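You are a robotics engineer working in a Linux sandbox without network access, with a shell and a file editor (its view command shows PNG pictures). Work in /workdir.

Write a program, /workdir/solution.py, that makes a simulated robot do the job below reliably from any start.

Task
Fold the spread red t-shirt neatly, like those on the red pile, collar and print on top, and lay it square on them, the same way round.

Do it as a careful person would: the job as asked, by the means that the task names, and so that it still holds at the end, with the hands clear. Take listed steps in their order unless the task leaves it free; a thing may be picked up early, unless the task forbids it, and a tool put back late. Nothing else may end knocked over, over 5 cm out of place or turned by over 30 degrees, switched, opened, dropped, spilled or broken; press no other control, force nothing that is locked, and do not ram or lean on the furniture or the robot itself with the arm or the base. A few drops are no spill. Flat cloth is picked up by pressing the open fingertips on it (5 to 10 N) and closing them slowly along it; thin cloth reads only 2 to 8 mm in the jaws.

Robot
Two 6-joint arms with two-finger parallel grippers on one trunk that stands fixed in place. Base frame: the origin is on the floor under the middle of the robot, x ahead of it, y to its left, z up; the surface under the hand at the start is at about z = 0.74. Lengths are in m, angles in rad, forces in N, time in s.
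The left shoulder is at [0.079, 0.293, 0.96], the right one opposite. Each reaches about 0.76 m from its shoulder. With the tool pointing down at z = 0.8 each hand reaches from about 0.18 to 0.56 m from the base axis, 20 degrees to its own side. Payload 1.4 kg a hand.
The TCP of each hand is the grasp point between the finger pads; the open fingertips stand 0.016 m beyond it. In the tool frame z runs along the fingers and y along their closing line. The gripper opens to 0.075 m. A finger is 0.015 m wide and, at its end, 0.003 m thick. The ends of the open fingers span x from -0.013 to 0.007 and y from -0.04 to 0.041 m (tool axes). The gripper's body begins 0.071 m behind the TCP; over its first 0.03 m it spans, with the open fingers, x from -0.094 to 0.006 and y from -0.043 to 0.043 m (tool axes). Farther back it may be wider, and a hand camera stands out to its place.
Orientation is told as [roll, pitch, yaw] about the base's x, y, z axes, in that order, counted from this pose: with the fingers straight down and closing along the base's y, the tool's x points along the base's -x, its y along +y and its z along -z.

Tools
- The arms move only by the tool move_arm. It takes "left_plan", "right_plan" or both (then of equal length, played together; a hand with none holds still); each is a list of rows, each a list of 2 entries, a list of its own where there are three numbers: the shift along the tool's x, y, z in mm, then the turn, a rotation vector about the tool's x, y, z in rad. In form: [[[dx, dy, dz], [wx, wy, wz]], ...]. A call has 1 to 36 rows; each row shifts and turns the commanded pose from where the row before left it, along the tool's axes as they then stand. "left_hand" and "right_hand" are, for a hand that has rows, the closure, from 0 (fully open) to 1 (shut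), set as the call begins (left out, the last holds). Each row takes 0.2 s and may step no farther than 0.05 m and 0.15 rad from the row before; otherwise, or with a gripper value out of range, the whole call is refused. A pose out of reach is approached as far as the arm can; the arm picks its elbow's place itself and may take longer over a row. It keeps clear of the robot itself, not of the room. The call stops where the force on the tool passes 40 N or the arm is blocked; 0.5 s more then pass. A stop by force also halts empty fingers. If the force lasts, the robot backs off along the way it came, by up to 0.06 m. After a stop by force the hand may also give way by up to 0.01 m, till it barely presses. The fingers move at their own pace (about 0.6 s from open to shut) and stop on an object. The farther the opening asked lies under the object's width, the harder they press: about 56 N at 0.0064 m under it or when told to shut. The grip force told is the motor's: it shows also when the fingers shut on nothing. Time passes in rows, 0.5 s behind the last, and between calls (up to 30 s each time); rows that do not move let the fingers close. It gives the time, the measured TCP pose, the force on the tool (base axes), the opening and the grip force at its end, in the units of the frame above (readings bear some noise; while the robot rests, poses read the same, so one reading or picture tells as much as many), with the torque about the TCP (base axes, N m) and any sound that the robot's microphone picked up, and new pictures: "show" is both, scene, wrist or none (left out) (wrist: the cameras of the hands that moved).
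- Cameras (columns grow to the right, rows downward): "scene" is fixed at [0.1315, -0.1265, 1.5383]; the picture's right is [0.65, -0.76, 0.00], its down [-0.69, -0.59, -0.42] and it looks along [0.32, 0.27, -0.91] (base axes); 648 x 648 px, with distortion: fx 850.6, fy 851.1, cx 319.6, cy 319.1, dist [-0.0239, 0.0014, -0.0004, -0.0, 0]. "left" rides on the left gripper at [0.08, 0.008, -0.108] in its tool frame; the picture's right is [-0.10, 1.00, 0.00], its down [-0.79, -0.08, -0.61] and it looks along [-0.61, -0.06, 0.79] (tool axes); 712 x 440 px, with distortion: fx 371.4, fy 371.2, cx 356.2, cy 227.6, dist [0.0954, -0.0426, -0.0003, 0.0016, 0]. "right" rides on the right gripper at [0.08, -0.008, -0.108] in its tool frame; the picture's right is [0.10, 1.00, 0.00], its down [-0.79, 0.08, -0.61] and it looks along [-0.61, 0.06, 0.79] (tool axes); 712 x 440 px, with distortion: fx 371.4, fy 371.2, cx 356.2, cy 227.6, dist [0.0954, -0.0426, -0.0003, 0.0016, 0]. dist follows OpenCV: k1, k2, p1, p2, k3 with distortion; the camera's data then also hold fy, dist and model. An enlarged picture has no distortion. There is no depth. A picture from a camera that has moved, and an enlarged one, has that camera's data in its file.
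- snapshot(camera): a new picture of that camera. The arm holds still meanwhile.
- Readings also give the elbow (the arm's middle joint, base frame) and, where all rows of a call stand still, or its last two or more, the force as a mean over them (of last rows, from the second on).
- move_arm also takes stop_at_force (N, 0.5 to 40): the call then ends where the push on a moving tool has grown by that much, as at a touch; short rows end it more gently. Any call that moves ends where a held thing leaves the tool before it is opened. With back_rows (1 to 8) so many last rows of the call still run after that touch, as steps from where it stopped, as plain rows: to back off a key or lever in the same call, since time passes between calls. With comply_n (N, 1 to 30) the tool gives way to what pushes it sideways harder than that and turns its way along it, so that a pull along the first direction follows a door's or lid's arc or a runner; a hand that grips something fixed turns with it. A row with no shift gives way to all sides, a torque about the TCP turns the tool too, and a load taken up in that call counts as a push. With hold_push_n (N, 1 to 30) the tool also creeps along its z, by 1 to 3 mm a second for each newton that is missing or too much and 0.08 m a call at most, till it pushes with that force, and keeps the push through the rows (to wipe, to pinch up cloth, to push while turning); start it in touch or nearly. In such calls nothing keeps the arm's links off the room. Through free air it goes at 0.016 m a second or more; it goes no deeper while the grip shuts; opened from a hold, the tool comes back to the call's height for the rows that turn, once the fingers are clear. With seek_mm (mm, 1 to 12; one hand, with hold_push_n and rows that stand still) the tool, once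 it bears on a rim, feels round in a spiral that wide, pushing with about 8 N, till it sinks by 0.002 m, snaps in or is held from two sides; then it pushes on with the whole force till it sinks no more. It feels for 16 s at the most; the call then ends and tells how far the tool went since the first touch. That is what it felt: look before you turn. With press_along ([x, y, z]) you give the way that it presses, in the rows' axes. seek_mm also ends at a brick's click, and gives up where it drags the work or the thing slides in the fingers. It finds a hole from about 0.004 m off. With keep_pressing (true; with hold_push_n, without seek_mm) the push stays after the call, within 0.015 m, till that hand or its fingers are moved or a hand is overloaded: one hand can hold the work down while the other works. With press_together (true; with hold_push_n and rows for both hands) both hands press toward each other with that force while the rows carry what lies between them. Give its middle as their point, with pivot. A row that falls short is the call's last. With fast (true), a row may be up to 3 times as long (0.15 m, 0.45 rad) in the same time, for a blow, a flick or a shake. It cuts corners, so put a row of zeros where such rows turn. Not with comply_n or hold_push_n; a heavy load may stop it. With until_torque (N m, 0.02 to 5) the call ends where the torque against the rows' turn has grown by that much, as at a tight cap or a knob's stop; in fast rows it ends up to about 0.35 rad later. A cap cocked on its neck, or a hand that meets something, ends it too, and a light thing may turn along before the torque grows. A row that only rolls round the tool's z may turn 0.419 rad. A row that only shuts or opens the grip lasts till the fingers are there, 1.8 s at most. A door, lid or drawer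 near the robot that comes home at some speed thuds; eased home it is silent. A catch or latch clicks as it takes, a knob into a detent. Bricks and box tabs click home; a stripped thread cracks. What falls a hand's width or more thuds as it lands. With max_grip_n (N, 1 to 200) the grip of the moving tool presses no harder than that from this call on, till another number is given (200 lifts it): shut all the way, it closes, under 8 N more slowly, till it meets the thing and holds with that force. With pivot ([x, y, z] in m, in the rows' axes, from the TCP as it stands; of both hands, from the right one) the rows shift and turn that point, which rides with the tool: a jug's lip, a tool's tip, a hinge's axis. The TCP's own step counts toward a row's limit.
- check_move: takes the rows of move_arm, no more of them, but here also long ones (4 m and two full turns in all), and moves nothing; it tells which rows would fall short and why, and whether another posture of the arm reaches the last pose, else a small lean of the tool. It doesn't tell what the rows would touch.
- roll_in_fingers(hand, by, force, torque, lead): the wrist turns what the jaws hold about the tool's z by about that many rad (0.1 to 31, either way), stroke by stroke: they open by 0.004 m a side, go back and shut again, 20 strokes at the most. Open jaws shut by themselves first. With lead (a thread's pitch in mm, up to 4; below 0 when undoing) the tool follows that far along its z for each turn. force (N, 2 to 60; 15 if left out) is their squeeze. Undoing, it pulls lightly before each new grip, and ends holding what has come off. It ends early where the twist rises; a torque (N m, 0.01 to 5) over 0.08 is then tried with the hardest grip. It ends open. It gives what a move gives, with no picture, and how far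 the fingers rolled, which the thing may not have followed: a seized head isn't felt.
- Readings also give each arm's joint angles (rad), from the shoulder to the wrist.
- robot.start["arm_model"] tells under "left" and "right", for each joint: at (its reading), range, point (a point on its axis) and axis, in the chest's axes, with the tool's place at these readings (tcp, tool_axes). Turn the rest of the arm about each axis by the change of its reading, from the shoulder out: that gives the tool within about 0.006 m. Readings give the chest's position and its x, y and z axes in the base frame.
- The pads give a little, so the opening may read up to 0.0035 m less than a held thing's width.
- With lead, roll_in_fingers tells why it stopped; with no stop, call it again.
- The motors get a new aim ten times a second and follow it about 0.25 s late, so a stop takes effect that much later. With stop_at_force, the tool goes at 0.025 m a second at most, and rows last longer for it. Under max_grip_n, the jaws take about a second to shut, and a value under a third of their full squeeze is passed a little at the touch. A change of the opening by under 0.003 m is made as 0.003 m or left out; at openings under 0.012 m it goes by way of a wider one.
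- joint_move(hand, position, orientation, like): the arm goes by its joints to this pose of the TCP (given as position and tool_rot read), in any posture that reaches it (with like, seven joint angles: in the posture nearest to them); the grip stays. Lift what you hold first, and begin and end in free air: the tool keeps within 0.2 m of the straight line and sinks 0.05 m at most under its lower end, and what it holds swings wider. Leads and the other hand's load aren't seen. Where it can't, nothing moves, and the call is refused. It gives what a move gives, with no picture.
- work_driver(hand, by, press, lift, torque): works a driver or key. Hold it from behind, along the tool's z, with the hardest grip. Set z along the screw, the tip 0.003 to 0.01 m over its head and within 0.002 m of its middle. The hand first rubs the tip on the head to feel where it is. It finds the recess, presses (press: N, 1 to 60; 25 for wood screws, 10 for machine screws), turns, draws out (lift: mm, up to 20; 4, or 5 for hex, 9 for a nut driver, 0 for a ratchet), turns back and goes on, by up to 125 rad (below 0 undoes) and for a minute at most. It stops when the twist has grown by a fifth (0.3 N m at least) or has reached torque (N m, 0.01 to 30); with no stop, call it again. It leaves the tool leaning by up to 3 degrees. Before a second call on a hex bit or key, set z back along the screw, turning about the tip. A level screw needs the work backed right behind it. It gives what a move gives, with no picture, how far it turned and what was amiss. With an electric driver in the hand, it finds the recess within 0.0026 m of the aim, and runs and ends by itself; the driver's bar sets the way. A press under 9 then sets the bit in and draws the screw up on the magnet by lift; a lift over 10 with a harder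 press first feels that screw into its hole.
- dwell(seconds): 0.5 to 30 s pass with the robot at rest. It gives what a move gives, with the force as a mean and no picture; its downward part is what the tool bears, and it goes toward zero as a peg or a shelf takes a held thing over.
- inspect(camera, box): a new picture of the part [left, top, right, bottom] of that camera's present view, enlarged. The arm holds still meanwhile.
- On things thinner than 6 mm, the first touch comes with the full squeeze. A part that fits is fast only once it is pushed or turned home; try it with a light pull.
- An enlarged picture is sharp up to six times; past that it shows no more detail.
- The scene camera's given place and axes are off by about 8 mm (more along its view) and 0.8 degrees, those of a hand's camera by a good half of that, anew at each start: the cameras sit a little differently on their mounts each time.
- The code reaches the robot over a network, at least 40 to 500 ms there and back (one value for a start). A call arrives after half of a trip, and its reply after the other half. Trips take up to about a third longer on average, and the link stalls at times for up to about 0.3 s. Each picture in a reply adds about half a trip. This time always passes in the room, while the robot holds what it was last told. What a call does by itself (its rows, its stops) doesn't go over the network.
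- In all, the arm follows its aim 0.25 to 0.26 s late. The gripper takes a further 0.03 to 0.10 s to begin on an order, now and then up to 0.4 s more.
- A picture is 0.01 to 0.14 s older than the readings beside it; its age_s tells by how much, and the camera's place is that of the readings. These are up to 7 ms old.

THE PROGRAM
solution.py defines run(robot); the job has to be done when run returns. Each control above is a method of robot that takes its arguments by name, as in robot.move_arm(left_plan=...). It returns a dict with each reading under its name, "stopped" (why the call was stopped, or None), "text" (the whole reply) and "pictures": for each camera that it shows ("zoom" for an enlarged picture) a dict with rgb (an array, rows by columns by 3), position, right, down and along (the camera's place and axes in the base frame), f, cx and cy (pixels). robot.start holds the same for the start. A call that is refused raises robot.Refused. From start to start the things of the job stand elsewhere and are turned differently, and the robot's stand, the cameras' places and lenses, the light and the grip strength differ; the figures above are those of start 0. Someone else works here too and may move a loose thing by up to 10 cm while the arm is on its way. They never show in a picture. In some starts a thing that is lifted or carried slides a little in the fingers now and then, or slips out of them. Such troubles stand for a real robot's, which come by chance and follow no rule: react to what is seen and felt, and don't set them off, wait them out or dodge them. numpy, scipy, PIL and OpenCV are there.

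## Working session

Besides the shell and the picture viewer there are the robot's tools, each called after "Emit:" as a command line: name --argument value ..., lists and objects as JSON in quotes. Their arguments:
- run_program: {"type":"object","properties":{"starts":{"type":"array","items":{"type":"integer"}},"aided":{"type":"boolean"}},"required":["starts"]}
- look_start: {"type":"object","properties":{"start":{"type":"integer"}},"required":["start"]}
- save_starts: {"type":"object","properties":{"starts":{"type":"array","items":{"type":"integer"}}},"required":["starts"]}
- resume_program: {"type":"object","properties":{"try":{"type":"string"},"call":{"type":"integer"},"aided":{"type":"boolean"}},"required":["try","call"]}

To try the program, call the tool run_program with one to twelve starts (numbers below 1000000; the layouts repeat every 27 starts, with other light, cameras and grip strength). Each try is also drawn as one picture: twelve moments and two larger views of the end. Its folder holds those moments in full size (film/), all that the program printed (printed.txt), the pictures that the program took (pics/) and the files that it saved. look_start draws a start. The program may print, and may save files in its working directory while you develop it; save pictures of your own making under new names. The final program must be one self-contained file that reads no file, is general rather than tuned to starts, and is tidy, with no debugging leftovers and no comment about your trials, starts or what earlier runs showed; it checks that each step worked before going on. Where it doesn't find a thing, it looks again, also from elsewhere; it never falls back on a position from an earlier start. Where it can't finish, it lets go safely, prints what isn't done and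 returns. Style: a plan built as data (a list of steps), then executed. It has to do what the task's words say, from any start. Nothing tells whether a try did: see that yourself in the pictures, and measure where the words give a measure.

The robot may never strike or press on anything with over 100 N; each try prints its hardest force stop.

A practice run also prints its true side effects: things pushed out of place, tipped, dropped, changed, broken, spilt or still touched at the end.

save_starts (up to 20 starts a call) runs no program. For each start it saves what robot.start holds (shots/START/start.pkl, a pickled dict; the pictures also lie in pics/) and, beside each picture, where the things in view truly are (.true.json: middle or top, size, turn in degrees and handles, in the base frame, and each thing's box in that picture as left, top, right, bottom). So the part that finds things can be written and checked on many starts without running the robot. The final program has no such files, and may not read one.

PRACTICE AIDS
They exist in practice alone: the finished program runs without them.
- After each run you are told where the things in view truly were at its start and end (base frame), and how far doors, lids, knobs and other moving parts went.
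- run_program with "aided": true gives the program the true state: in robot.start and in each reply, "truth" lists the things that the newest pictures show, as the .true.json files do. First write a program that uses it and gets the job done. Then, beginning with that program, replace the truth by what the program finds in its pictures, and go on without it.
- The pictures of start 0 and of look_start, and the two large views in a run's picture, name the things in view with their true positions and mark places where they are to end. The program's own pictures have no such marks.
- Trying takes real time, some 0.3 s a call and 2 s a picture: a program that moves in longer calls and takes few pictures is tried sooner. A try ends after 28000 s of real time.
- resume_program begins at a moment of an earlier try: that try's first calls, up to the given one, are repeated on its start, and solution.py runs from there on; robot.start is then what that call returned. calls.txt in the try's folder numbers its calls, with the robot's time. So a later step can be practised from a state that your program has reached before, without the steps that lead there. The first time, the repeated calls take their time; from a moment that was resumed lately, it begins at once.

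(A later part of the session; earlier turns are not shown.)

```bash
cd /workdir; ls; cat mk.sh; cat src/a_motion.py
```

```text
dev
mk.sh
pics
runs
shots
solution.py
src
start0
#!/bin/bash
# dev build: mk.sh 'VARIANTS=...'
cd /workdir; cat src/a_motion.py src/b_vision.py src/c_job.py dev/wrap.py > solution.py; echo "${1:-VARIANTS=[{\}]}" >> solution.py
import numpy as np
import cv2
from scipy.ndimage import map_coordinates
from scipy.spatial.transform import Rotation

HANDS = ("left", "right")
TABLE_Z = 0.74
MAX_GAP = 0.075
TIP = np.array([-0.003, 0.0, 0.016])        # middle of the fingertips, in tool axes
DOWN = np.diag([-1.0, 1.0, -1.0])           # tool axes with the fingers straight down
PLATE_FRONT, PLATE_LOW, PLATE_TOP = 0.165, 0.80, 0.868   # the plate that carries the arms
LAG = np.tile([0.003, 0.010, 0.007, 0.004, 0.005, 0.004], 2)   # by which friction holds each joint back

# Balls that cover an arm: link (upper arm, forearm, wrist, hand), centre in its axes, radius.
BALLS = [(0, .13, 0, 0, .04), (0, .26, 0, 0, .055),
         (1, .077, 0, .02, .037), (1, .14, 0, .035, .04), (1, .2, 0, 0, .035),
         (2, .005, 0, 0, .048), (2, .04, 0, -.08, .03), (2, .071, 0, -.075, .037),
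         (2, .046, 0, -.006, .03),
         (3, -.046, 0, -.152, .035), (3, -.046, 0, -.115, .032),
         (3, -.08, .032, -.084, .02), (3, -.08, -.032, -.084, .02),
         (3, -.008, .028, -.08, .018), (3, -.008, -.028, -.08, .018),
         (3, .085, 0, -.108, .02), (3, .035, 0, -.12, .01),
         (3, 0, .025, -.04, .014), (3, 0, -.025, -.04, .014), (3, 0, 0, 0, .015)]
RADII = np.array([ball[4] for ball in BALLS])
BULKY = slice(0, 17)                        # all but the fingers


class Failure(Exception):
    """A step could not be done."""


def turn(vector):
    return Rotation.from_rotvec(vector).as_matrix()


def turn_vector(matrix):
    return Rotation.from_matrix(matrix).as_rotvec()


def wrap(angle):
    return (angle + np.pi) % (2 * np.pi) - np.pi


def unit(angle):
    return np.array([np.cos(angle), np.sin(angle)])


def spin(angle):
    return np.array([unit(angle), unit(angle + np.pi / 2)]).T


def attitude(R):
    """Yaw of the closing line, its slope (lean), and the tool's tilt about it."""
    return np.stack([np.arctan2(-R[..., 0, 1], R[..., 1, 1]),
                     np.arcsin(np.clip(R[..., 2, 1], -1, 1)),
                     np.arctan2(-R[..., 2, 0], -R[..., 2, 2])], -1)


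# ---------------------------------------------------------------- moving the arms

class Goal:
    """Where the fingertips are wanted, in which attitude, and how much each part matters."""

    def __init__(self, place, z, yaw=0.0, lean=0.0, tilt=0.0, care=(1.0, 1.0, 1.0), firm=1.0):
        self.tip = np.array([place[0], place[1], z], float)
        self.angles = np.array([yaw, lean, tilt], float)
        self.care = np.array(care, float)
        self.firm = firm


class Arm:
    """Forward kinematics of one arm, for many postures at once."""

    JOINTS = [0, 1, 3, 4, 5, 6]

    def __init__(self, model, chest):
        self.at, self.range, point, axis = (np.array(model[key], float)[self.JOINTS]
                                            for key in ("at", "range", "point", "axis"))
        self.point = point + chest
        axis /= np.linalg.norm(axis, axis=1)[:, None]
        self.cross = np.array([np.cross(np.eye(3), a) for a in axis])
        self.tcp = np.array(model["tcp"]) + chest
        self.axes = Rotation.from_matrix(np.array(model["tool_axes"]).T).as_matrix()
        self.offset = np.zeros(6)           # what the true joint angles have over their readings
        p, pitch = self.point, axis[3]
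        frames = []
        for origin, x in ((p[1], p[2] - p[1]), (p[2], p[3] - p[2]),
                          (p[3], axis[4] * np.sign(axis[4] @ (p[4] - p[3])))):
            x = x / np.linalg.norm(x)
            frames.append((origin, np.c_[x, pitch, np.cross(x, pitch)]))
        frames.append((self.tcp, self.axes))
        self.balls = np.array([frames[b[0]][0] + frames[b[0]][1] @ b[1:4] for b in BALLS])
        self.ball_joint = np.array([(1, 2, 3, 5)[b[0]] for b in BALLS])

    def place(self, postures):
        """Fingertips, tool axes and ball centres for each row of joint angles."""
        n = len(postures)
        R, t = np.tile(np.eye(3), (n, 1, 1)), np.zeros((n, 3))
        balls = np.empty((n, len(BALLS), 3))
        for i, K in enumerate(self.cross):
            a = (postures[:, i] - self.at[i])[:, None, None]
            Q = np.eye(3) + np.sin(a) * K + (1 - np.cos(a)) * (K @ K)
            t = t + np.einsum("nij,nj->ni", R, self.point[i] - Q @ self.point[i])
            R = R @ Q
            mine = self.ball_joint == i
            balls[:, mine] = np.einsum("nij,kj->nki", R, self.balls[mine]) + t[:, None]
        return R @ (self.tcp + self.axes @ TIP) + t, R @ self.axes, balls

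    def pose(self, joints):
        tip, R, _ = self.place(joints[None])
        return tip[0], R[0]


class Planner:
    """Finds postures of both arms that meet their goals and keep clear of everything else."""

    def __init__(self, start):
        chest = np.array(start["chest position"])
        self.arms = {h: Arm(start["arm_model"][h], chest) for h in HANDS}
        self.obstacles = []                 # boxes as (middle, half size)

    @staticmethod
    def joints(q, hand):
        return q[..., :6] if hand == "left" else q[..., 6:]

    def pose(self, q, hand):
        """Where the fingertips truly are at these readings, and the tool's axes."""
        arm = self.arms[hand]
        return arm.pose(self.joints(q, hand) + arm.offset)

    def _misfit(self, q, goals, before, stay):
        parts, balls = [stay * (q - before)], []
        for hand, arm in self.arms.items():
            joints = self.joints(q, hand)
            tip, R, centres = arm.place(joints + arm.offset)
            balls.append(centres)
            goal = goals.get(hand)
            if goal is None:
                parts.append(300 * (joints - self.joints(before, hand)))
                continue
            parts += [400 * goal.firm * (tip - goal.tip), goal.care * wrap(attitude(R) - goal.angles)]
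            slack = np.minimum(joints - arm.range[:, 0], arm.range[:, 1] - joints)
            parts.append(40 * np.minimum(slack - 0.1, 0))
            parts.append(10 * np.minimum(joints[:, 2:3] - 0.62, 0))
            x, z = centres[:, 2:, 0], centres[:, 2:, 2]
            off = np.stack([x - PLATE_FRONT, np.maximum(z - PLATE_TOP, PLATE_LOW - z)], -1)
            parts.append(200 * np.minimum(self._outside(off) - RADII[2:] - 0.015, 0))
            parts.append(200 * np.minimum(centres[:, BULKY, 2] - RADII[BULKY] - TABLE_Z - 0.02, 0))
            for middle, half in self.obstacles:
                off = np.abs(centres[:, BULKY] - middle) - half
                parts.append(200 * np.minimum(self._outside(off) - RADII[BULKY] - 0.012, 0))
        apart = np.linalg.norm(balls[0][:, :, None] - balls[1][:, None], axis=-1)
        apart = apart - RADII[:, None] - RADII[None]
        parts.append(200 * np.minimum(apart.min(axis=2) - 0.035, 0))
        return np.hstack(parts)

    @staticmethod
    def _outside(off):
        return np.linalg.norm(np.maximum(off, 0), axis=-1) + np.minimum(off.max(axis=-1), 0)

    def solve(self, goals, before, stay=0.3):
        """The twelve joint angles, near those before, that fit the goals best."""
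        q, damping = before.copy(), 1.0
        for _ in range(60):
            r = self._misfit(np.vstack([q, q + 1e-5 * np.eye(12)]), goals, before, stay)
            J = (r[1:] - r[0]).T / 1e-5
            tries = damping * np.array([0.03, 0.3, 3.0, 30.0, 300.0, 3000.0])
            steps = np.array([np.linalg.solve(J.T @ J + d * np.eye(12), -J.T @ r[0]) for d in tries])
            steps *= np.minimum(1, 0.3 / (np.abs(steps).max(axis=1, keepdims=True) + 1e-12))
            costs = (self._misfit(q + steps, goals, before, stay) ** 2).sum(axis=1)
            best = costs.argmin()
            if costs[best] > r[0] @ r[0] - 1e-5:
                break
            q, damping = q + steps[best], float(np.clip(tries[best], 0.1, 1e3))
        return q

    def route(self, waypoints, q, stride):
        """Postures along straight lines through the waypoints (each a goal for the same hands)."""
        postures, last = [], None
        for goals in waypoints:
            here = {h: self.pose(q, h) for h in goals}
            begin = {h: last[h].angles if last else attitude(here[h][1]) for h in goals}
            count = max(max(np.linalg.norm(g.tip - here[h][0]) / stride,
                            abs(g.angles[0] - begin[h][0]) / 0.3,
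                            np.linalg.norm(g.angles[1:] - begin[h][1:]) / 0.14) for h, g in goals.items())
            count = max(1, int(np.ceil(count - 0.05)))
            for i in range(1, count + 1):
                s = i / count
                between = {h: Goal((1 - s) * here[h][0] + s * g.tip, (1 - s) * here[h][0][2] + s * g.tip[2],
                                   *(begin[h] + s * (g.angles - begin[h])), care=g.care, firm=g.firm)
                           for h, g in goals.items()}
                q = self.solve(between, q, stay=0.3 if i < count else 0.1)
                postures.append(q)
            last = goals
        return postures


class Body:
    """Moves the real arms along planned routes and keeps the latest readings."""

    def __init__(self, robot):
        self.robot = robot
        self.reading = robot.start
        self.planner = Planner(robot.start)
        self.way = np.zeros(12)             # the way that each joint moved last
        self.aim = {h: self.commanded(self.posture(), h) for h in HANDS}

    def posture(self):
        return np.concatenate([np.array(self.reading[h + "_joint angles"])[Arm.JOINTS] for h in HANDS])

    def commanded(self, q, hand):
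        """The TCP and tool axes that the robot reckons for these joint angles."""
        tip, R = self.planner.arms[hand].pose(self.planner.joints(q, hand))
        return tip - R @ TIP, R

    def pose(self, hand):
        return self.planner.pose(self.posture(), hand)

    def tip(self, hand):
        return self.pose(hand)[0]

    def gap(self, hand):
        return self.reading[hand + "_finger_gap"]

    def here(self, hand, shift=(0, 0), rise=0.0, **options):
        """A goal at, or near, where the hand is now."""
        tip, R = self.pose(hand)
        return Goal(tip[:2] + shift, tip[2] + rise, *attitude(R), **options)

    def send(self, rows, gaps=None, **options):
        """One call of move_arm. Tells whether it ran to its end."""
        for hand, gap in (gaps or {}).items():
            options[hand + "_hand"] = float(np.clip(1 - gap / MAX_GAP, 0, 1))
        self.reading = self.robot.move_arm(**{h + "_plan": r for h, r in rows.items()}, **options)
        done = not self.reading["stopped"] and "out of reach" not in self.reading["text"]
        for hand in rows:
            if done and "hold_push_n" in options:
                (p, R), now = self.aim[hand], self.commanded(self.posture(), hand)[0]
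                self.aim[hand] = p + R[:, 2] * ((now - p) @ R[:, 2] + 0.003), R
            else:
                self.aim[hand] = self.commanded(self.posture() + LAG * self.way, hand)
        return done

    def wait(self, hands, count=1, **options):
        return self.send({h: [[[0, 0, 0], [0, 0, 0]]] * count for h in hands}, **options)

    def play(self, poses, show="none", **options):
        """Commands equally long lists of (TCP, axes), one for each moving hand."""
        rows, ends = {h: [] for h in poses}, []
        now = {h: self.aim[h] for h in poses}
        for step in zip(*poses.values()):
            step = dict(zip(poses, step))
            shift = {h: p - now[h][0] for h, (p, R) in step.items()}
            twist = {h: turn_vector(now[h][1].T @ R) for h, (p, R) in step.items()}
            count = int(max(max(np.linalg.norm(shift[h]) / 0.049, np.linalg.norm(twist[h]) / 0.148)
                            for h in step)) + 1
            for i in range(count):
                ends.append({})
                for h in step:
                    p, R = now[h]
                    rows[h].append([(1000 * (R @ turn(twist[h] * i / count)).T @ shift[h] / count).tolist(),
                                    (twist[h] / count).tolist()])
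                    ends[-1][h] = p + shift[h] * (i + 1) / count, R @ turn(twist[h] * (i + 1) / count)
            now = step
        for i in range(0, len(ends), 36):
            self.aim.update(ends[i:i + 36][-1])
            if not self.send({h: r[i:i + 36] for h, r in rows.items()},
                             show=show if i + 36 >= len(ends) else "none", **options):
                return False
        return True

    def move(self, waypoints, stride=0.045, **options):
        """Goes through the waypoints, leading each joint by its lag. Tells whether it got through."""
        if isinstance(waypoints, dict):
            waypoints = [waypoints]
        last, poses = self.posture(), {h: [] for h in waypoints[0]}
        for q in self.planner.route(waypoints, last, stride):
            self.way = np.clip(self.way + (q - last) / 0.004, -1, 1)
            last = q
            for hand in poses:
                poses[hand].append(self.commanded(q + LAG * self.way, hand))
        return self.play(poses, **options)

    def shove(self, waypoints, stride, **options):
        """Like move, for hands that bear on something: what the command is ahead of them stays."""
        first = self.posture()
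        postures = self.planner.route(waypoints, first, stride)
        poses = {}
        for hand in waypoints[0]:
            (p0, R0), (p, R) = self.commanded(first, hand), self.aim[hand]
            poses[hand] = [(pi + p - p0, R @ R0.T @ Ri) for pi, Ri in (self.commanded(q, hand) for q in postures)]
        return self.play(poses, **options)

    def settle(self, goals, within=0.003, **options):
        """Makes up for what the soft joints leave short of these goals. Tells what is left."""
        for tried in range(3):
            error = max(np.linalg.norm(g.tip - self.tip(h)) for h, g in goals.items())
            if error < within * (1 + tried / 2) or tried == 2:
                return error
            self.move(goals, **options)
```

```bash
cd /workdir; cat src/b_vision.py
```

```text
# ---------------------------------------------------------------- shapes

# Half of the spread shirt's outline, as (along, across) from the middle of the hem.
HALF_OUTLINE = np.array([(0, .182), (.29, .182), (.275, .219), (.375, .278), (.452, .148),
                         (.485, .066), (.498, .057), (.487, .03), (.484, 0)])
SHOULDER = 0.47                             # from the hem to where a side fold meets the shoulder
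OPEN = 1.0                                  # stands for a fold line that is not there yet


def outline_distances():
    """A map of the signed distance to the spread shirt's outline, in steps of 1 mm."""
    corners = np.vstack([HALF_OUTLINE, HALF_OUTLINE[-2::-1] * [1, -1]]) + [0.2, 0.45]
    inside = cv2.fillPoly(np.zeros((900, 900), np.uint8), [np.int32(corners[:, ::-1] * 1000)], 1)
    depth = [cv2.distanceTransform(m, cv2.DIST_L2, cv2.DIST_MASK_PRECISE) for m in (1 - inside, inside)]
    return cv2.GaussianBlur(depth[0] - depth[1], (0, 0), 1.0) / 1000


OUTLINE = outline_distances()


class Shape:
    """Something flat that lies on the table: place, heading and sizes in one vector, and its heights."""

    def __init__(self, values, heights):
        self.values = np.array(values, float)
        self.heights = heights

    @property
    def heading(self):
        return self.values[2]

    @property
    def sizes(self):
        return self.values[3:]

    def at(self, along, across=0.0):
        return self.values[:2] + spin(self.heading) @ [along, across]

    def own(self, points):
        return (points - self.values[:2]) @ spin(self.heading)

    def changed(self, values):
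        return type(self)(values, self.heights)

    def moved(self, middle, heading):
        """The same shape with its middle and heading as given."""
        return self.changed([*(middle - self.MIDDLE * unit(heading)), heading, *self.sizes])

    @property
    def middle(self):
        return self.at(self.MIDDLE)


class Shirt(Shape):
    """The shirt at full length. Sizes: its left and its right fold line, each at hem and shoulder."""

    MIDDLE = 0.255

    def edge(self, side, along):
        """How far from the centre line that side is folded."""
        hem, shoulder = self.sizes[:2] if side > 0 else self.sizes[2:]
        return hem + (shoulder - hem) * along / SHOULDER

    def distance(self, points):
        along, across = self.own(points).T
        spread = map_coordinates(OUTLINE, [along * 1000 + 200, across * 1000 + 450], order=1, mode="nearest")
        return np.max([spread, across - self.edge(1, along), -across - self.edge(-1, along)], axis=0)

    def spread(self):
        return np.where(self.sizes < OPEN / 2, 0.01, 0.0)


class Packet(Shape):
    """A folded shirt or a pile of them, headed toward the collar. Sizes: length and width."""

    MIDDLE = 0.0
    ROUNDING = 0.01

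    def distance(self, points):
        off = np.abs(self.own(points)) - self.sizes / 2 + self.ROUNDING
        return np.linalg.norm(np.maximum(off, 0), axis=1) + np.minimum(off.max(axis=1), 0) - self.ROUNDING

    def spread(self):
        return np.full(2, 0.015)


# ---------------------------------------------------------------- seeing

CELL = 0.005
GRID = np.stack(np.meshgrid(np.arange(-0.1, 1.1, CELL), np.arange(-1.0, 0.8, CELL), indexing="ij"), -1)


def fit(misfit, guess, spread, weight, scales=(0.02, 0.008, 0.004, 0.003)):
    """Robust least squares: the values, each within about its spread of the guess, of least misfit."""
    free = np.diag(spread)[spread > 0]
    x = np.zeros(len(free))
    for scale in scales:
        for _ in range(3):
            r = misfit(guess + x @ free)
            J = np.array([misfit(guess + x @ free + 0.01 * step) - r for step in free]).T / 0.01
            w = weight * scale ** 2 / (scale ** 2 + r ** 2) ** 2
            x -= np.linalg.solve(J.T @ (w[:, None] * J) + np.eye(len(x)), J.T @ (w * r) + x)
    return guess + x @ free


class View:
    """One picture: where it shows red cloth and bare table, and the sight lines along their border."""

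    def __init__(self, eyes, name, picture, q):
        self.eyes, self.name, self.q = eyes, name, q
        self.told = np.array(picture["position"]), np.array([picture[k] for k in ("right", "down", "along")]).T
        self.lens = np.array([[picture["f"], 0, picture["cx"]],
                              [0, picture.get("fy", picture["f"]), picture["cy"]], [0, 0, 1]])
        self.distortion = np.array(picture.get("dist", np.zeros(5)), float)
        colour = cv2.GaussianBlur(np.float32(picture["rgb"]), (0, 0), 1.0)
        red, green = colour[..., 0], colour[..., 1]
        cloth = cv2.morphologyEx(np.uint8((red - green) / (red + 8) > 0.36), cv2.MORPH_OPEN, np.ones((3, 3)))
        borders = [c for c in cv2.findContours(cloth, cv2.RETR_EXTERNAL, cv2.CHAIN_APPROX_NONE)[0] if len(c) > 60]
        filled = cv2.drawContours(np.zeros_like(cloth), borders, -1, 1, cv2.FILLED)
        free = self._clear_of_arms(cloth.shape)
        bright = green > 0.5 * np.percentile(green[cloth == 0], 80)
        table = np.uint8(bright & (filled == 0) & free)
        self.kind = np.float32(filled & free) - table
        self.printed = np.float32(bright & (filled > cloth) & free)
        beside_table = cv2.dilate(cv2.erode(table, np.ones((3, 3))), np.ones((9, 9))) & free
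        beside_table[:2] = beside_table[-2:] = beside_table[:, :2] = beside_table[:, -2:] = 0
        pixels = np.vstack([c[:, 0] for c in borders] + [np.zeros((1, 2), int)])
        pixels = pixels[beside_table[pixels[:, 1], pixels[:, 0]] > 0][::5]
        self.lines = np.ones((len(pixels), 3))
        if len(pixels):
            self.lines[:, :2] = cv2.undistortPoints(np.float64(pixels[:, None]), self.lens, self.distortion)[:, 0]

    def _clear_of_arms(self, size):
        free = np.ones(size, np.uint8)
        for hand, arm in self.eyes.planner.arms.items():
            if hand != self.name:
                balls = arm.place((Planner.joints(self.q, hand) + arm.offset)[None])[2][0]
                pixels, depths = self.project(balls)
                for pixel, depth, radius in zip(pixels, depths, RADII):
                    if depth > 0.05 and np.abs(pixel).max() < 2000:
                        cv2.circle(free, np.int32(pixel).tolist(), int(self.lens[0, 0] * (radius + 0.025) / depth), 0, -1)
        return free > 0

    def camera(self, errors=None):
        """The camera's true place and axes, given the errors of its mount and of its arm's joints."""
        errors = self.eyes.errors[self.name] if errors is None else errors
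        place, axes = self.told
        if self.name == "scene":
            return place + errors[:3], turn(errors[3:6]) @ axes
        joints = Planner.joints(self.q, self.name)
        tips, (told, true), _ = self.eyes.planner.arms[self.name].place(np.array([joints, joints + errors[6:]]))
        return tips[1] + true @ (told.T @ (place - tips[0]) + errors[:3]), true @ turn(errors[3:6]) @ told.T @ axes

    def project(self, points):
        place, axes = self.camera()
        x, y, depth = np.moveaxis((points - place) @ axes, -1, 0)
        x, y = x / np.maximum(depth, 1e-3), y / np.maximum(depth, 1e-3)
        r2 = np.minimum(x * x + y * y, 1.6)
        gain = 1 + self.distortion[0] * r2 + self.distortion[1] * r2 ** 2
        return np.stack([x * gain, y * gain], -1) * self.lens.diagonal()[:2] + self.lens[:2, 2], depth

    def from_above(self, image, z):
        """What the image holds for each cell of the grid, taken to lie at that height."""
        pixels = np.float32(np.clip(self.project(np.dstack([GRID, np.full(GRID.shape[:2], z)]))[0], -9999, 9999))
        return cv2.remap(image, pixels[..., 0], pixels[..., 1], cv2.INTER_NEAREST)

    def border(self, heights, errors=None):
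        """Where the border's sight lines cross each of these heights."""
        place, axes = self.camera(errors)
        lines = self.lines @ axes.T
        slope = lines[:, :2] / np.minimum(lines[:, 2:], -0.05)
        return np.array([place[:2] + slope * (z - place[2]) for z in heights])


def clearance(shape, border):
    """By how much each sight line passes the shape; below zero where it cuts into it."""
    return shape.distance(border.reshape(-1, 2)).reshape(border.shape[:2]).min(axis=0)


class Eyes:
    """Calibrates the three cameras and both arms, and finds shapes in their pictures."""

    # Place and turn of a camera on its mount; for a hand also the offsets of its arm's joints.
    SCENE_SPREAD = np.array([0.009] * 3 + [0.012] * 3)
    HAND_SPREAD = np.array([0.004] * 3 + [0.006] * 3 + [0.01, 0.025, 0.03, 0.05, 0.05, 0.08])

    def __init__(self, body):
        self.body, self.planner = body, body.planner
        self.errors = {"scene": np.zeros(6), "left": np.zeros(12), "right": np.zeros(12)}

    def views(self):
        """The pictures that came with the latest reading."""
        return [View(self, name, picture, self.body.posture())
                for name, picture in self.body.reading["pictures"].items()]

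    def search(self, views, expected, reach, swing, others=()):
        """The shape at the place and heading, this near to the expected, that covers the red best."""
        seen = np.sign(sum(v.from_above(v.kind, np.mean(expected.heights)) * (2 if v.name == "scene" else 1)
                           for v in views))
        for other in others:
            seen[other.distance(GRID.reshape(-1, 2)).reshape(seen.shape) < 0.025] = 0
        half = 70
        patch = (np.stack(np.indices((2 * half + 1,) * 2), -1).reshape(-1, 2) - half) * CELL
        middles = GRID[half:-half, half:-half]
        best = (-np.inf, None)
        for heading in expected.heading + np.arange(-swing, swing + 0.01, 0.08):
            distance = expected.moved(np.zeros(2), heading).distance(patch).reshape(2 * half + 1, -1)
            score = cv2.matchTemplate(seen, np.float32(np.where(distance < 0, 1, -1.0 * (distance < 0.02))), cv2.TM_CCORR)
            away = np.linalg.norm(middles - expected.middle, axis=-1)
            score = np.where(away < reach, score - 50 * away, -np.inf)
            cell = np.unravel_index(score.argmax(), score.shape)
            best = max(best, (score[cell], expected.moved(middles[cell], heading)), key=lambda pair: pair[0])
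        return best[1]

    def border(self, views, shape, others=(), within=0.05):
        """The border lines that may belong to the shape, and how much each one counts."""
        borders, weights = [], []
        for view in views:
            border = view.border(shape.heights)
            near = np.abs(clearance(shape, border))
            mine = near < within
            for other in others:
                mine &= near < np.abs(clearance(other, view.border(other.heights)))
            place = view.camera()[0]
            slant = np.linalg.norm(border[0] - place[:2], axis=1) / (place[2] - TABLE_Z)
            borders.append(border[:, mine])
            weights.append(((0.3 if view.name == "scene" else 0.1) / (1 + slant ** 4))[mine])
        return np.concatenate(borders, axis=1), np.concatenate(weights)

    def refine(self, views, shape, others=(), spread=None):
        """The shape fitted to the borders in the pictures, and the share of them that it meets."""
        border, weights = self.border(views, shape, others)
        if weights.sum() < 3:
            return shape, 0.0
        spread = np.r_[0.03, 0.03, 0.1, shape.spread()] if spread is None else spread
        shape = shape.changed(fit(lambda v: clearance(shape.changed(v), border), shape.values, spread, weights))
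        return shape, weights @ (np.abs(clearance(shape, border)) < 0.008) / weights.sum()

    def calibrate(self, views, shirt, others):
        """Finds the errors of cameras and joints with which all views of the spread shirt agree."""
        parts = {"scene": slice(3, 9), "left": slice(9, 21), "right": slice(21, 33)}
        spread = np.r_[0.05, 0.05, 0.1, self.SCENE_SPREAD, self.HAND_SPREAD, self.HAND_SPREAD]
        mine, weights = [], []
        for view in views:
            border = view.border(shirt.heights)
            near = np.abs(clearance(shirt, border))
            keep = (near < 0.08) & (np.linalg.norm(border[0] - view.camera()[0][:2], axis=1) < 0.65)
            for other in others:
                keep &= near < np.abs(clearance(other, view.border(other.heights)))
            mine.append(keep)
            weights.append(np.full(keep.sum(), 0.3 if view.name == "scene" else 0.1))
        borders = {}

        def misfits(values):
            moved = shirt.changed([*values[:3], *shirt.sizes])
            for i, view in enumerate(views):
                errors = values[parts[view.name]]
                key = (i, errors.tobytes())
                if key not in borders:
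                    borders[key] = view.border(shirt.heights, errors)[:, mine[i]]
                yield clearance(moved, borders[key])

        values = fit(lambda v: np.concatenate(list(misfits(v))), np.r_[shirt.values[:3], np.zeros(30)],
                     spread, np.concatenate(weights), scales=(0.04, 0.02, 0.008, 0.004))
        self.errors = {name: values[part] for name, part in parts.items()}
        for hand, arm in self.planner.arms.items():
            arm.offset = self.errors[hand][6:]
        worst = max(np.median(np.abs(m)) for m in misfits(values) if len(m) > 20)
        return shirt.changed([*values[:3], *shirt.sizes]), worst
```

```bash
cd /workdir; cat src/c_job.py; cat dev/wrap.py
```

```text
# ---------------------------------------------------------------- the job

PARK = {"left": Goal([0.33, 0.44], 0.95, yaw=-1.1, firm=0.05),
        "right": Goal([0.33, -0.44], 0.95, yaw=1.1, firm=0.05)}
SIGN = {"left": 1, "right": -1}
# Poses from which the left hand, and mirrored the right, view the spread shirt: along, across, z, yaw, tilt.
SURVEY = [(0.20, 0.21, 0.90, -1.9, 0.3), (0.08, 0.17, 0.90, -0.9, 0.0), (0.07, 0.15, 0.85, 0.0, -0.1),
          (0.20, 0.14, 0.90, 1.0, 0.0), (0.30, 0.16, 0.84, -0.4, 0.1)]
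T = dict(slow=0, drop=0.002, op=0.04, out=0.013, push=6, lift=0.05, side_op=0.06, sh_l=0.083, sh_stride=0.025, gain=0.004, top=0.97)


class Grip:
    """A pinch across the cloth's edge: its point, its outward direction, and which finger is outside."""

    def __init__(self, edge, outward, outer, z=TABLE_Z + 0.002, opening=None, tilt=0.0):
        self.outward, self.outer, self.z, self.tilt = outward, outer, z, tilt
        self.opening = opening or T["op"]
        self.middle = edge + unit(outward) * (T["out"] - self.opening / 2)

    def goal(self, rise, firm=1.0):
        return Goal(self.middle, self.z + rise, wrap(self.outward - self.outer * np.pi / 2),
                    -self.outer * T["drop"] / self.opening, self.tilt, care=(2, 30, 0.5), firm=firm)


class Job:
    def __init__(self, robot):
        self.body = Body(robot)
        self.eyes = Eyes(self.body)
        self.shirt = None
        self.pile = None

    # ------------------------------------------------------------ looking

    def glance(self, goals, show="wrist", **options):
        self.body.move(goals, show=show, **options)
        return self.eyes.views()

    def look(self):
        """Takes the arms aside and finds the shirt anew."""
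        views = self.glance(PARK, show="both")
        found = self.eyes.search(views, self.shirt, 0.2, 0.64, [self.pile])
        self.shirt, share = self.eyes.refine(views, found, [self.pile])
        NOTE(self, "look", share)
        return share

    def look_down(self, place):
        return self.glance({"right": Goal(place, 0.96, tilt=-0.45, firm=0.1)}, gaps={"right": MAX_GAP})

    def survey(self):
        pile_views = self.glance({"left": PARK["left"], "right": Goal([0.3, -0.46], 0.96, tilt=-0.45, firm=0.1)}, show="both")
        views = list(pile_views)
        self.shirt = self.eyes.search(views, Shirt([0.22, 0, 0] + [OPEN] * 4, (TABLE_Z + 0.002,)), 0.35, 0.8)
        self.pile = self.eyes.search(views, Packet([0.35, -0.46, 0, 0.244, 0.215], (0.748, 0.775)), 0.3, 0.32, [self.shirt])
        for along, across, z, yaw, tilt in SURVEY:
            x, y = self.shirt.at(along)
            views += self.glance({h: Goal([max(x, 0.29), np.clip(y, -0.08, 0.08) + s * across], z, s * yaw, 0, tilt, firm=0.1)
                                  for h, s in SIGN.items()})
        self.shirt, worst = self.eyes.calibrate(views, self.shirt, [self.pile])
        self.pile, share = self.eyes.refine(pile_views, self.pile, [self.shirt])
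        self.body.planner.obstacles = [(np.r_[self.pile.middle, TABLE_Z], np.r_[self.pile.sizes / 2, 0.045])]
        NOTE(self, "survey", worst, share, np.degrees(self.eyes.errors["left"][6:]), np.degrees(self.eyes.errors["right"][6:]))

    # ------------------------------------------------------------ handling cloth

    def slide(self, spots, middle, heading, top):
        """Presses a shut hand on each spot (along, across, yaw midway) and slides the shirt to a new place."""
        body, shirt = self.body, self.shirt
        angle = wrap(heading - shirt.heading)
        goal = lambda hand, place, z, share, firm=1.0: Goal(
            place, z, spots[hand][2] + (share - 0.5) * angle, care=(1.5, 0.4, 0.4), firm=firm)
        body.move([{h: goal(h, shirt.at(*spots[h][:2]), top + rise, 0, firm) for h in spots}
                   for rise, firm in ((0.09, 0.1), (0.008, 1.0))], gaps={h: 0.006 for h in spots})
        for _ in range(3):
            before = {h: body.tip(h)[2] for h in spots}
            body.wait(spots, 4, hold_push_n=4)
            if all(body.tip(h)[2] < TABLE_Z + 0.009 or before[h] - body.tip(h)[2] < 0.004 for h in spots):
                break
        held = {h: shirt.own(body.tip(h)[:2]) for h in spots}

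        def stage(share):
            there = shirt.moved(shirt.middle + share * (middle - shirt.middle), shirt.heading + share * angle)
            return {h: goal(h, there.at(*held[h]), body.tip(h)[2], share) for h in spots}

        count = int(abs(angle) / 0.2) + 1
        body.shove([stage(i / count) for i in range(1, count + 1)], 0.02, hold_push_n=2)
        if max(np.linalg.norm(g.tip - body.tip(h)) for h, g in stage(1).items()) > 0.008:
            body.shove([stage(1)], 0.02, hold_push_n=2)
        body.move({h: body.here(h, rise=0.08, firm=0.3) for h in spots})
        self.shirt = shirt.moved(middle, heading)
        self.look()

    def pinch(self, grips):
        body = self.body
        body.move([{h: g.goal(rise, firm) for h, g in grips.items()} for rise, firm in ((0.09, 0.1), (0.016, 1.0))],
                  gaps={h: g.opening for h, g in grips.items()}, show="wrist")
        NOTE(self, "hover", self.eyes.refine(self.eyes.views(), self.shirt, [self.pile], np.r_[0.02, 0.02, 0.01, 0 * self.shirt.sizes])[0].values[:3])
        body.settle({h: g.goal(0.014) for h, g in grips.items()}, within=0.004)
        body.wait(grips, 6, hold_push_n=T["push"])
        count = 4 if T["slow"] else 2
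        poses = {}
        for hand, grip in grips.items():
            p, R = body.aim[hand]
            shift = np.r_[-unit(grip.outward) * (grip.opening - 0.006) / 2, 0]
            poses[hand] = [(p + shift * min(i / count, 1), R) for i in range(1, count + 3)]
        body.play(poses, hold_push_n=T["push"], gaps={h: 0 for h in grips}, show="both", **({"max_grip_n": 60} if T["slow"] else {}))
        self.shirt, share = self.eyes.refine(self.eyes.views(), self.shirt, [self.pile], np.r_[0.02, 0.02, 0.05, 0 * self.shirt.sizes])
        NOTE(self, "pinched", share, {h: self.shirt.own(body.tip(h)[:2]) for h in grips})
        return all(body.gap(h) > 0.0004 for h in grips)

    def release(self, shifts, gap=0.03):
        body = self.body
        body.wait(shifts, 2, gaps={h: gap for h in shifts})
        body.move([{h: body.here(h, shift, rise, firm=firm) for h, shift in shifts.items()}
                   for rise, firm in ((0.025, 0.5), (0.09, 0.1))])

    def hold(self, make):
        for _ in range(3):
            grips = make()
            if self.pinch(grips):
                return grips
            self.release({h: unit(g.outward) * 0.012 for h, g in grips.items()})
            self.look()
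        raise Failure("the cloth could not be pinched")

    # ------------------------------------------------------------ the steps

    def turn_sideways(self):
        y = max(0.02, self.pile.middle[1] + self.pile.sizes[1] / 2 + 0.335)
        self.slide({"left": (0.38, 0.16, -0.4), "right": (0.05, -0.15, 0.4)}, np.array([0.485, y]), np.pi / 2, TABLE_Z + 0.004)

    def fold_side(self, side):
        body = self.body
        line = self.pile.sizes[1] / 2 - 0.003
        places = {"right": (0.022, 0.182, 0.0, side), "left": (0.392, 0.249, 1.0, -side)}
        outward = lambda slant: self.shirt.heading + side * (np.pi / 2 - slant)
        self.hold(lambda: {h: Grip(self.shirt.at(along, side * across), outward(slant), outer)
                           for h, (along, across, slant, outer) in places.items()})
        shirt, way = self.shirt, []
        held = {h: shirt.own(body.tip(h)[:2]) * [1, side] for h in places}
        for t in np.linspace(0, np.pi, 11)[1:]:
            way.append({})
            for hand, (along, across) in held.items():
                slant, outer = places[hand][2:]
                radius = across - line - T["gain"] / 2
                way[-1][hand] = Goal(shirt.at(along, side * (across - radius * (1 - np.cos(t)))),
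                                     TABLE_Z + 0.008 + 0.008 * t / np.pi + 0.75 * radius * np.sin(t),
                                     wrap(outward(slant * np.cos(t)) - outer * np.pi / 2), care=(1, 1, 0.5))
        body.move(way, show="wrist")
        body.settle(way[-1], within=0.005)
        self.release({h: unit(outward(0)) * -0.012 for h in places})
        shirt.sizes[1 - side:3 - side] = line
        shirt.heights = (TABLE_Z + 0.002, TABLE_Z + 0.007)
        self.look()

    def draw_closer(self):
        self.slide({"left": (0.41, 0.07, -0.3), "right": (0.06, 0.07, 0.3)},
                   np.array([0.345, self.shirt.middle[1]]), np.pi / 2, TABLE_Z + 0.015)

    def turn_collar_near(self):
        self.slide({"left": (0.44, 0.0, -0.7), "right": (0.13, 0.0, 0.5)}, np.array([0.475, 0.0]), np.pi, TABLE_Z + 0.015)

    def fold_in_half(self):
        body = self.body
        grips = self.hold(lambda: {h: Grip(self.shirt.at(0.478, -s * T["sh_l"]), self.shirt.heading, -s, z=TABLE_Z + 0.004, tilt=0.45)
                                   for h, s in SIGN.items()})
        held = {h: self.shirt.own(body.tip(h)[:2]) for h in HANDS}
        start = np.mean([a for a, _ in held.values()])

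        def goals(along, z):
            return {h: Goal(self.shirt.at(along, held[h][1]), z, wrap(self.shirt.heading + s * np.pi / 2), 0, 0.5, care=(1, 1, 0.5))
                    for h, s in SIGN.items()}

        body.move([goals(start - 0.01, 0.78), goals(start - 0.01, 0.86), goals(start, T["top"])], stride=0.025, show="both")
        self.shirt = self.shirt.moved(self.shirt.at(Shirt.MIDDLE + 0.115), self.shirt.heading)
        self.shirt, share = self.eyes.refine(self.eyes.views(), self.shirt, [self.pile], np.r_[0.03, 0.01, 0.02, np.zeros(4)])
        NOTE(self, "lifted", share)
        end = 0.478 - start + 0.004
        body.move([goals(0.21, 0.965), goals(0.14, 0.92), goals(0.08, 0.85), goals(end + 0.025, 0.80)], stride=T["sh_stride"], show="both")
        self.shirt, share = self.eyes.refine(self.eyes.views(), self.shirt, [self.pile], np.r_[0.02, 0.005, 0.01, np.zeros(4)])
        NOTE(self, "over", share)
        body.move(goals(end, 0.762), stride=0.02)
        body.settle(goals(end, 0.762), within=0.005)
        self.release({h: unit(self.shirt.heading) * -0.012 for h in HANDS})
        self.shirt = Packet([*self.shirt.at(0.117), wrap(self.shirt.heading + np.pi), *self.pile.sizes], (TABLE_Z + 0.004, TABLE_Z + 0.014))
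        self.look()

    def find_pile(self):
        views = self.look_down(self.pile.middle - [0.03, 0])
        self.pile = self.eyes.search(views, self.pile, 0.15, 0.32, [self.shirt])
        self.pile, share = self.eyes.refine(views, self.pile, [self.shirt])
        NOTE(self, "pile", share)

    def bring_beside(self):
        y = max(-0.15, self.pile.middle[1] + 0.32)
        self.slide({"left": (0.0, 0.075, -1.2), "right": (0.0, -0.075, 1.2)}, np.array([self.pile.middle[0], y]), self.pile.heading, TABLE_Z + 0.025)

    def draw_on(self):
        body, pile = self.body, self.pile
        self.hold(lambda: {"right": Grip(self.shirt.at(0, -self.shirt.sizes[1] / 2), self.shirt.heading - np.pi / 2, -1,
                                         z=TABLE_Z + 0.012, opening=T["side_op"])})
        along, across = self.shirt.own(body.tip("right")[:2])
        top, side = 0.781, pile.sizes[1] / 2
        goal = lambda l, z: {"right": Goal(pile.at(along, l), z, pile.heading, care=(3, 3, 1))}
        way = [goal(side + 0.07, top + 0.01), goal(side + 0.01, top + T["lift"]), goal(-0.02, top + T["lift"]), goal(across, top + 0.014)]
        if pile.own(body.tip("right")[:2])[1] > side + 0.15:
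            way.insert(0, goal(side + 0.13, TABLE_Z + 0.02))
        body.move([{"right": body.here("right", rise=0.015)}] + way, stride=0.025, show="wrist")
        body.settle(way[-1])
        self.release({"right": unit(pile.heading - np.pi / 2) * 0.012}, gap=0.04)

    def inspect(self):
        self.look_down(self.pile.middle - [0.03, 0])
        self.glance({"right": Goal(self.pile.middle + [0.0, 0.12], 0.95, yaw=-1.2, tilt=-0.1, firm=0.1)}, gaps={"right": 0.0})
        NOTE(self, "end")


PLAN = [("find the shirt and the pile", Job.survey, ()),
        ("turn the shirt sideways", Job.turn_sideways, ()),
        ("fold the near side in", Job.fold_side, (1,)),
        ("draw the shirt closer", Job.draw_closer, ()),
        ("fold the far side in", Job.fold_side, (-1,)),
        ("turn the collar toward the robot", Job.turn_collar_near, ()),
        ("fold the chest over", Job.fold_in_half, ()),
        ("bring it beside the pile", Job.bring_beside, ()),
        ("look for the pile", Job.find_pile, ()),
        ("draw it onto the pile", Job.draw_on, ()),
        ("inspect", Job.inspect, ())]


def run(robot):
    job = Job(robot)
    for name, step, arguments in PLAN:
        NOTE(job, "=== " + name)
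        try:
            step(job, *arguments)
        except Failure as failure:
            print("Not done:", name, "-", failure)
            return


# ======================= dev only
import os,re,pickle,sys
np.set_printoptions(precision=3,suppress=True,linewidth=220)
LOG=open('log.txt','w') if os.path.exists('.link') else sys.stdout
def log(*a): print(*a,file=LOG,flush=True)
def startno():
    m=re.findall(r'start(\d+)',os.getcwd()); return int(m[-1]) if m else -1
class Proxy:
    def __init__(s,robot): s.r=robot; s.start=robot.start; s.Refused=robot.Refused; s.n=0; s.truth={}; s.job=None; s.np=0
    def move_arm(s,**kw):
        o=s.r.move_arm(**kw); s.n+=1
        for t in o.get('truth') or []: s.truth[t['name']+str(round(t['centre'][2],2) if 'folded' in t['name'] else '')]=t
        hands=[h for h in HANDS if h+'_plan' in kw]; PL=s.job.body.planner
        q=np.concatenate([np.array(o[h+'_joint angles'])[Arm.JOINTS] for h in HANDS])
        log(f"#{s.n} [{o['time']:.1f}] n={len(kw[hands[0]+'_plan'])}",' '.join(f"{k}={round(v,2) if isinstance(v,float) else v}" for k,v in kw.items() if v!='none' and 'plan' not in k),
            ' | '.join(f"{h[0]} {PL.pose(q,h)[0]} a{attitude(PL.pose(q,h)[1]).round(2)} F{np.round(o[h+'_force']).astype(int).tolist()} g{o[h+'_finger_gap']} {o[h+'_gripper_force']}" for h in hands))
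        for l in o['text'].split('\n'):
            if l.strip() and not any(l.startswith(k) for k in('time','left_','right_','chest','left joints','right joints')): log('      >',l)
        if o.get('pictures'):
            s.np+=1
            if os.path.exists('.link'):
                os.makedirs('v',exist_ok=True)
                for k,p in o['pictures'].items(): cv2.imwrite(f'v/{s.n:03d}_{k}.png',np.asarray(p['rgb'])[:,:,::-1])
                pickle.dump(dict({k:v for k,v in o.items() if k!='pictures'},pictures={k:{a:b for a,b in p.items() if a!='rgb'} for k,p in o['pictures'].items()}),open(f'v/{s.n:03d}.pkl','wb'))
        return o
def NOTE(job,what,*a):
    px=job.body.robot
    if os.path.exists('.link'):
        os.makedirs('v',exist_ok=True)
        pickle.dump(dict(what=what,n=px.n,errors=job.eyes.errors,shapes=[None if s is None else (type(s).__name__,s.values,s.heights) for s in (job.shirt,job.pile)],truth=px.truth),open('v/notes.pkl','ab'))
    if what.startswith('==='): log(what); return
    log('  *',what,*[round(x,4) if isinstance(x,float) else x for x in a],'shirt',job.shirt.values,*(['pile',job.pile.values] if what in('survey','pile') else []))
    t=px.truth.get('small red t-shirt')
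    if t and what!='hover':
        log('    truth in own frame: own',np.round([job.shirt.own(np.array(c[:2])) for c in t['own_corners']],3).tolist(),'neck',job.shirt.own(np.array(t['neck'][:2])),'top',t['top_z'],*(['corners',np.round([job.shirt.own(np.array(c[:2])) for c in t['corners']],3).tolist()] if isinstance(job.shirt,Packet) else []))
    if what in('survey','pile','end'): log('    truth pile',[(t['centre'],t['yaw']) for k,t in px.truth.items() if 'folded' in k])
    if what=='end' and t: log('    truth end',t)
_run=run; _init=Job.__init__
def _new(self,robot): _init(self,robot); robot.job=self
Job.__init__=_new
def run(robot):
    no=startno(); T.update(VARIANTS[no%len(VARIANTS)] if not isinstance(VARIANTS,dict) else VARIANTS.get(no,{})); log('variant',T)
    _run(Proxy(robot))
```

```bash
cd /workdir; ./mk.sh; OMP_NUM_THREADS=1 timeout 500 python3 dev/mock2.py 4 8 13 17 22 24 2>&1 | grep -E "===|miss|short|Not|Error|Trace|layout|start" | head -120; cat dev/mock2.py; ls runs | tail -20
```

```text
== start 4
=== find the shirt and the pile
=== turn the shirt sideways
=== fold the near side in
      !! miss left [0.24  0.163 0.758] 0.0001 [ 0.21 -0.    0.48]
=== draw the shirt closer
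=== fold the far side in
=== turn the collar toward the robot
=== fold the chest over
=== bring it beside the pile
=== look for the pile
=== draw it onto the pile
=== inspect
== start 8
=== find the shirt and the pile
=== turn the shirt sideways
=== fold the near side in
      !! miss left [0.24  0.213 0.758] 0.0002 [ 0.45 -0.    0.49]
=== draw the shirt closer
=== fold the far side in
=== turn the collar toward the robot
=== fold the chest over
=== bring it beside the pile
=== look for the pile
=== draw it onto the pile
=== inspect
== start 13
=== find the shirt and the pile
=== turn the shirt sideways
=== fold the near side in
=== draw the shirt closer
=== fold the far side in
=== turn the collar toward the robot
=== fold the chest over
=== bring it beside the pile
=== look for the pile
=== draw it onto the pile
=== inspect
== start 17
=== find the shirt and the pile
=== turn the shirt sideways
=== fold the near side in
      !! miss left [0.24  0.213 0.758] 0.0002 [ 0.45 -0.    0.49]
=== draw the shirt closer
=== fold the far side in
=== turn the collar toward the robot
=== fold the chest over
=== bring it beside the pile
=== look for the pile
=== draw it onto the pile
=== inspect
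== start 22
=== find the shirt and the pile
=== turn the shirt sideways
=== fold the near side in
=== draw the shirt closer
=== fold the far side in
=== turn the collar toward the robot
=== fold the chest over
=== bring it beside the pile
=== look for the pile
=== draw it onto the pile
=== inspect
== start 24
=== find the shirt and the pile
=== turn the shirt sideways
=== fold the near side in
=== draw the shirt closer
=== fold the far side in
=== turn the collar toward the robot
=== fold the chest over
=== bring it beside the pile
=== look for the pile
=== draw it onto the pile
=== inspect
# kinematic dry run with a fake, ideal Eyes
import sys,pickle,json,numpy as np,time
sys.path.insert(0,'dev')
from mock import Mock
src=open('solution.py').read()
for no in map(int,sys.argv[1:]):
    g={'__name__':'sol'}; exec(src,g); g['startno']=lambda:no
    m=Mock(no); T=m.start.pop('truth')+json.load(open(f'shots/{no%27}/pics/000_scene.true.json'))['things']
    t=[t for t in T if 'small' in t['name']][0]; c=np.array(t['own_corners']); hm=(c[0]+c[1])/2; u=np.array(t['neck'])-hm
    p=([t['centre'][:2] for t in T if 'folded' in t['name']]+[[0.332,-0.511]])[0]
    E=g['Eyes']; m.start['pictures']={}
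    def search(self,views,e,reach,swing,others=()):
        if isinstance(e,g['Shirt']) and reach>0.3: return e.changed([hm[0],hm[1],np.arctan2(u[1],u[0]),*e.sizes])
        if isinstance(e,g['Packet']) and reach>0.25: return e.changed([*p,0,*e.sizes])
        return e
    E.search=search; E.refine=lambda s,v,sh,*a,**k:(sh,1.0); E.calibrate=lambda s,v,sh,o:(sh,0.001); E.views=lambda s:[]
    PL=g['Planner']; _route=PL.route
    def route(self,way,q,stride):
        out=_route(self,way,q,stride)
        for h,go in way[-1].items():
            tip,R=self.pose(out[-1],h); e=np.linalg.norm(tip-go.tip); a=g['wrap'](g['attitude'](R)-go.angles)
            if (go.firm>=0.5 and e>0.003) or abs(a[0])>0.2 or (go.care[1]>10 and abs(a[1])>0.02): print('      !! miss',h,go.tip,round(e,4),a.round(2))
        B=[self.arms[h].place(self.joints(np.array(out),h))[2] for h in g['HANDS']]; r=g['RADII']
        d=(np.linalg.norm(B[0][:,:,None]-B[1][:,None],axis=-1)-r[:,None]-r[None]).min()
        if d<0.036: print('      !! arms near',round(d,3))
        return out
    PL.route=route
    print('== start',no); t0=time.process_time(); g['run'](m); print('cpu',round(time.process_time()-t0,1),'sim',round(m.t))
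010_start245
010_start272
010_start29
010_start299
010_start56
010_start83
011_start245
012_start245
013_start110
013_start137
013_start164
013_start191
013_start2
013_start218
013_start29
013_start56
013_start83
014_start2
014_start29
014_start56
```

```bash
cd /workdir; ./mk.sh 'VARIANTS=[{},{"slow":1}]'; tail -3 solution.py
```

```text
    no=startno(); T.update(VARIANTS[no%len(VARIANTS)] if not isinstance(VARIANTS,dict) else VARIANTS.get(no,{})); log('variant',T)
    _run(Proxy(robot))
VARIANTS=[{},{"slow":1}]
```

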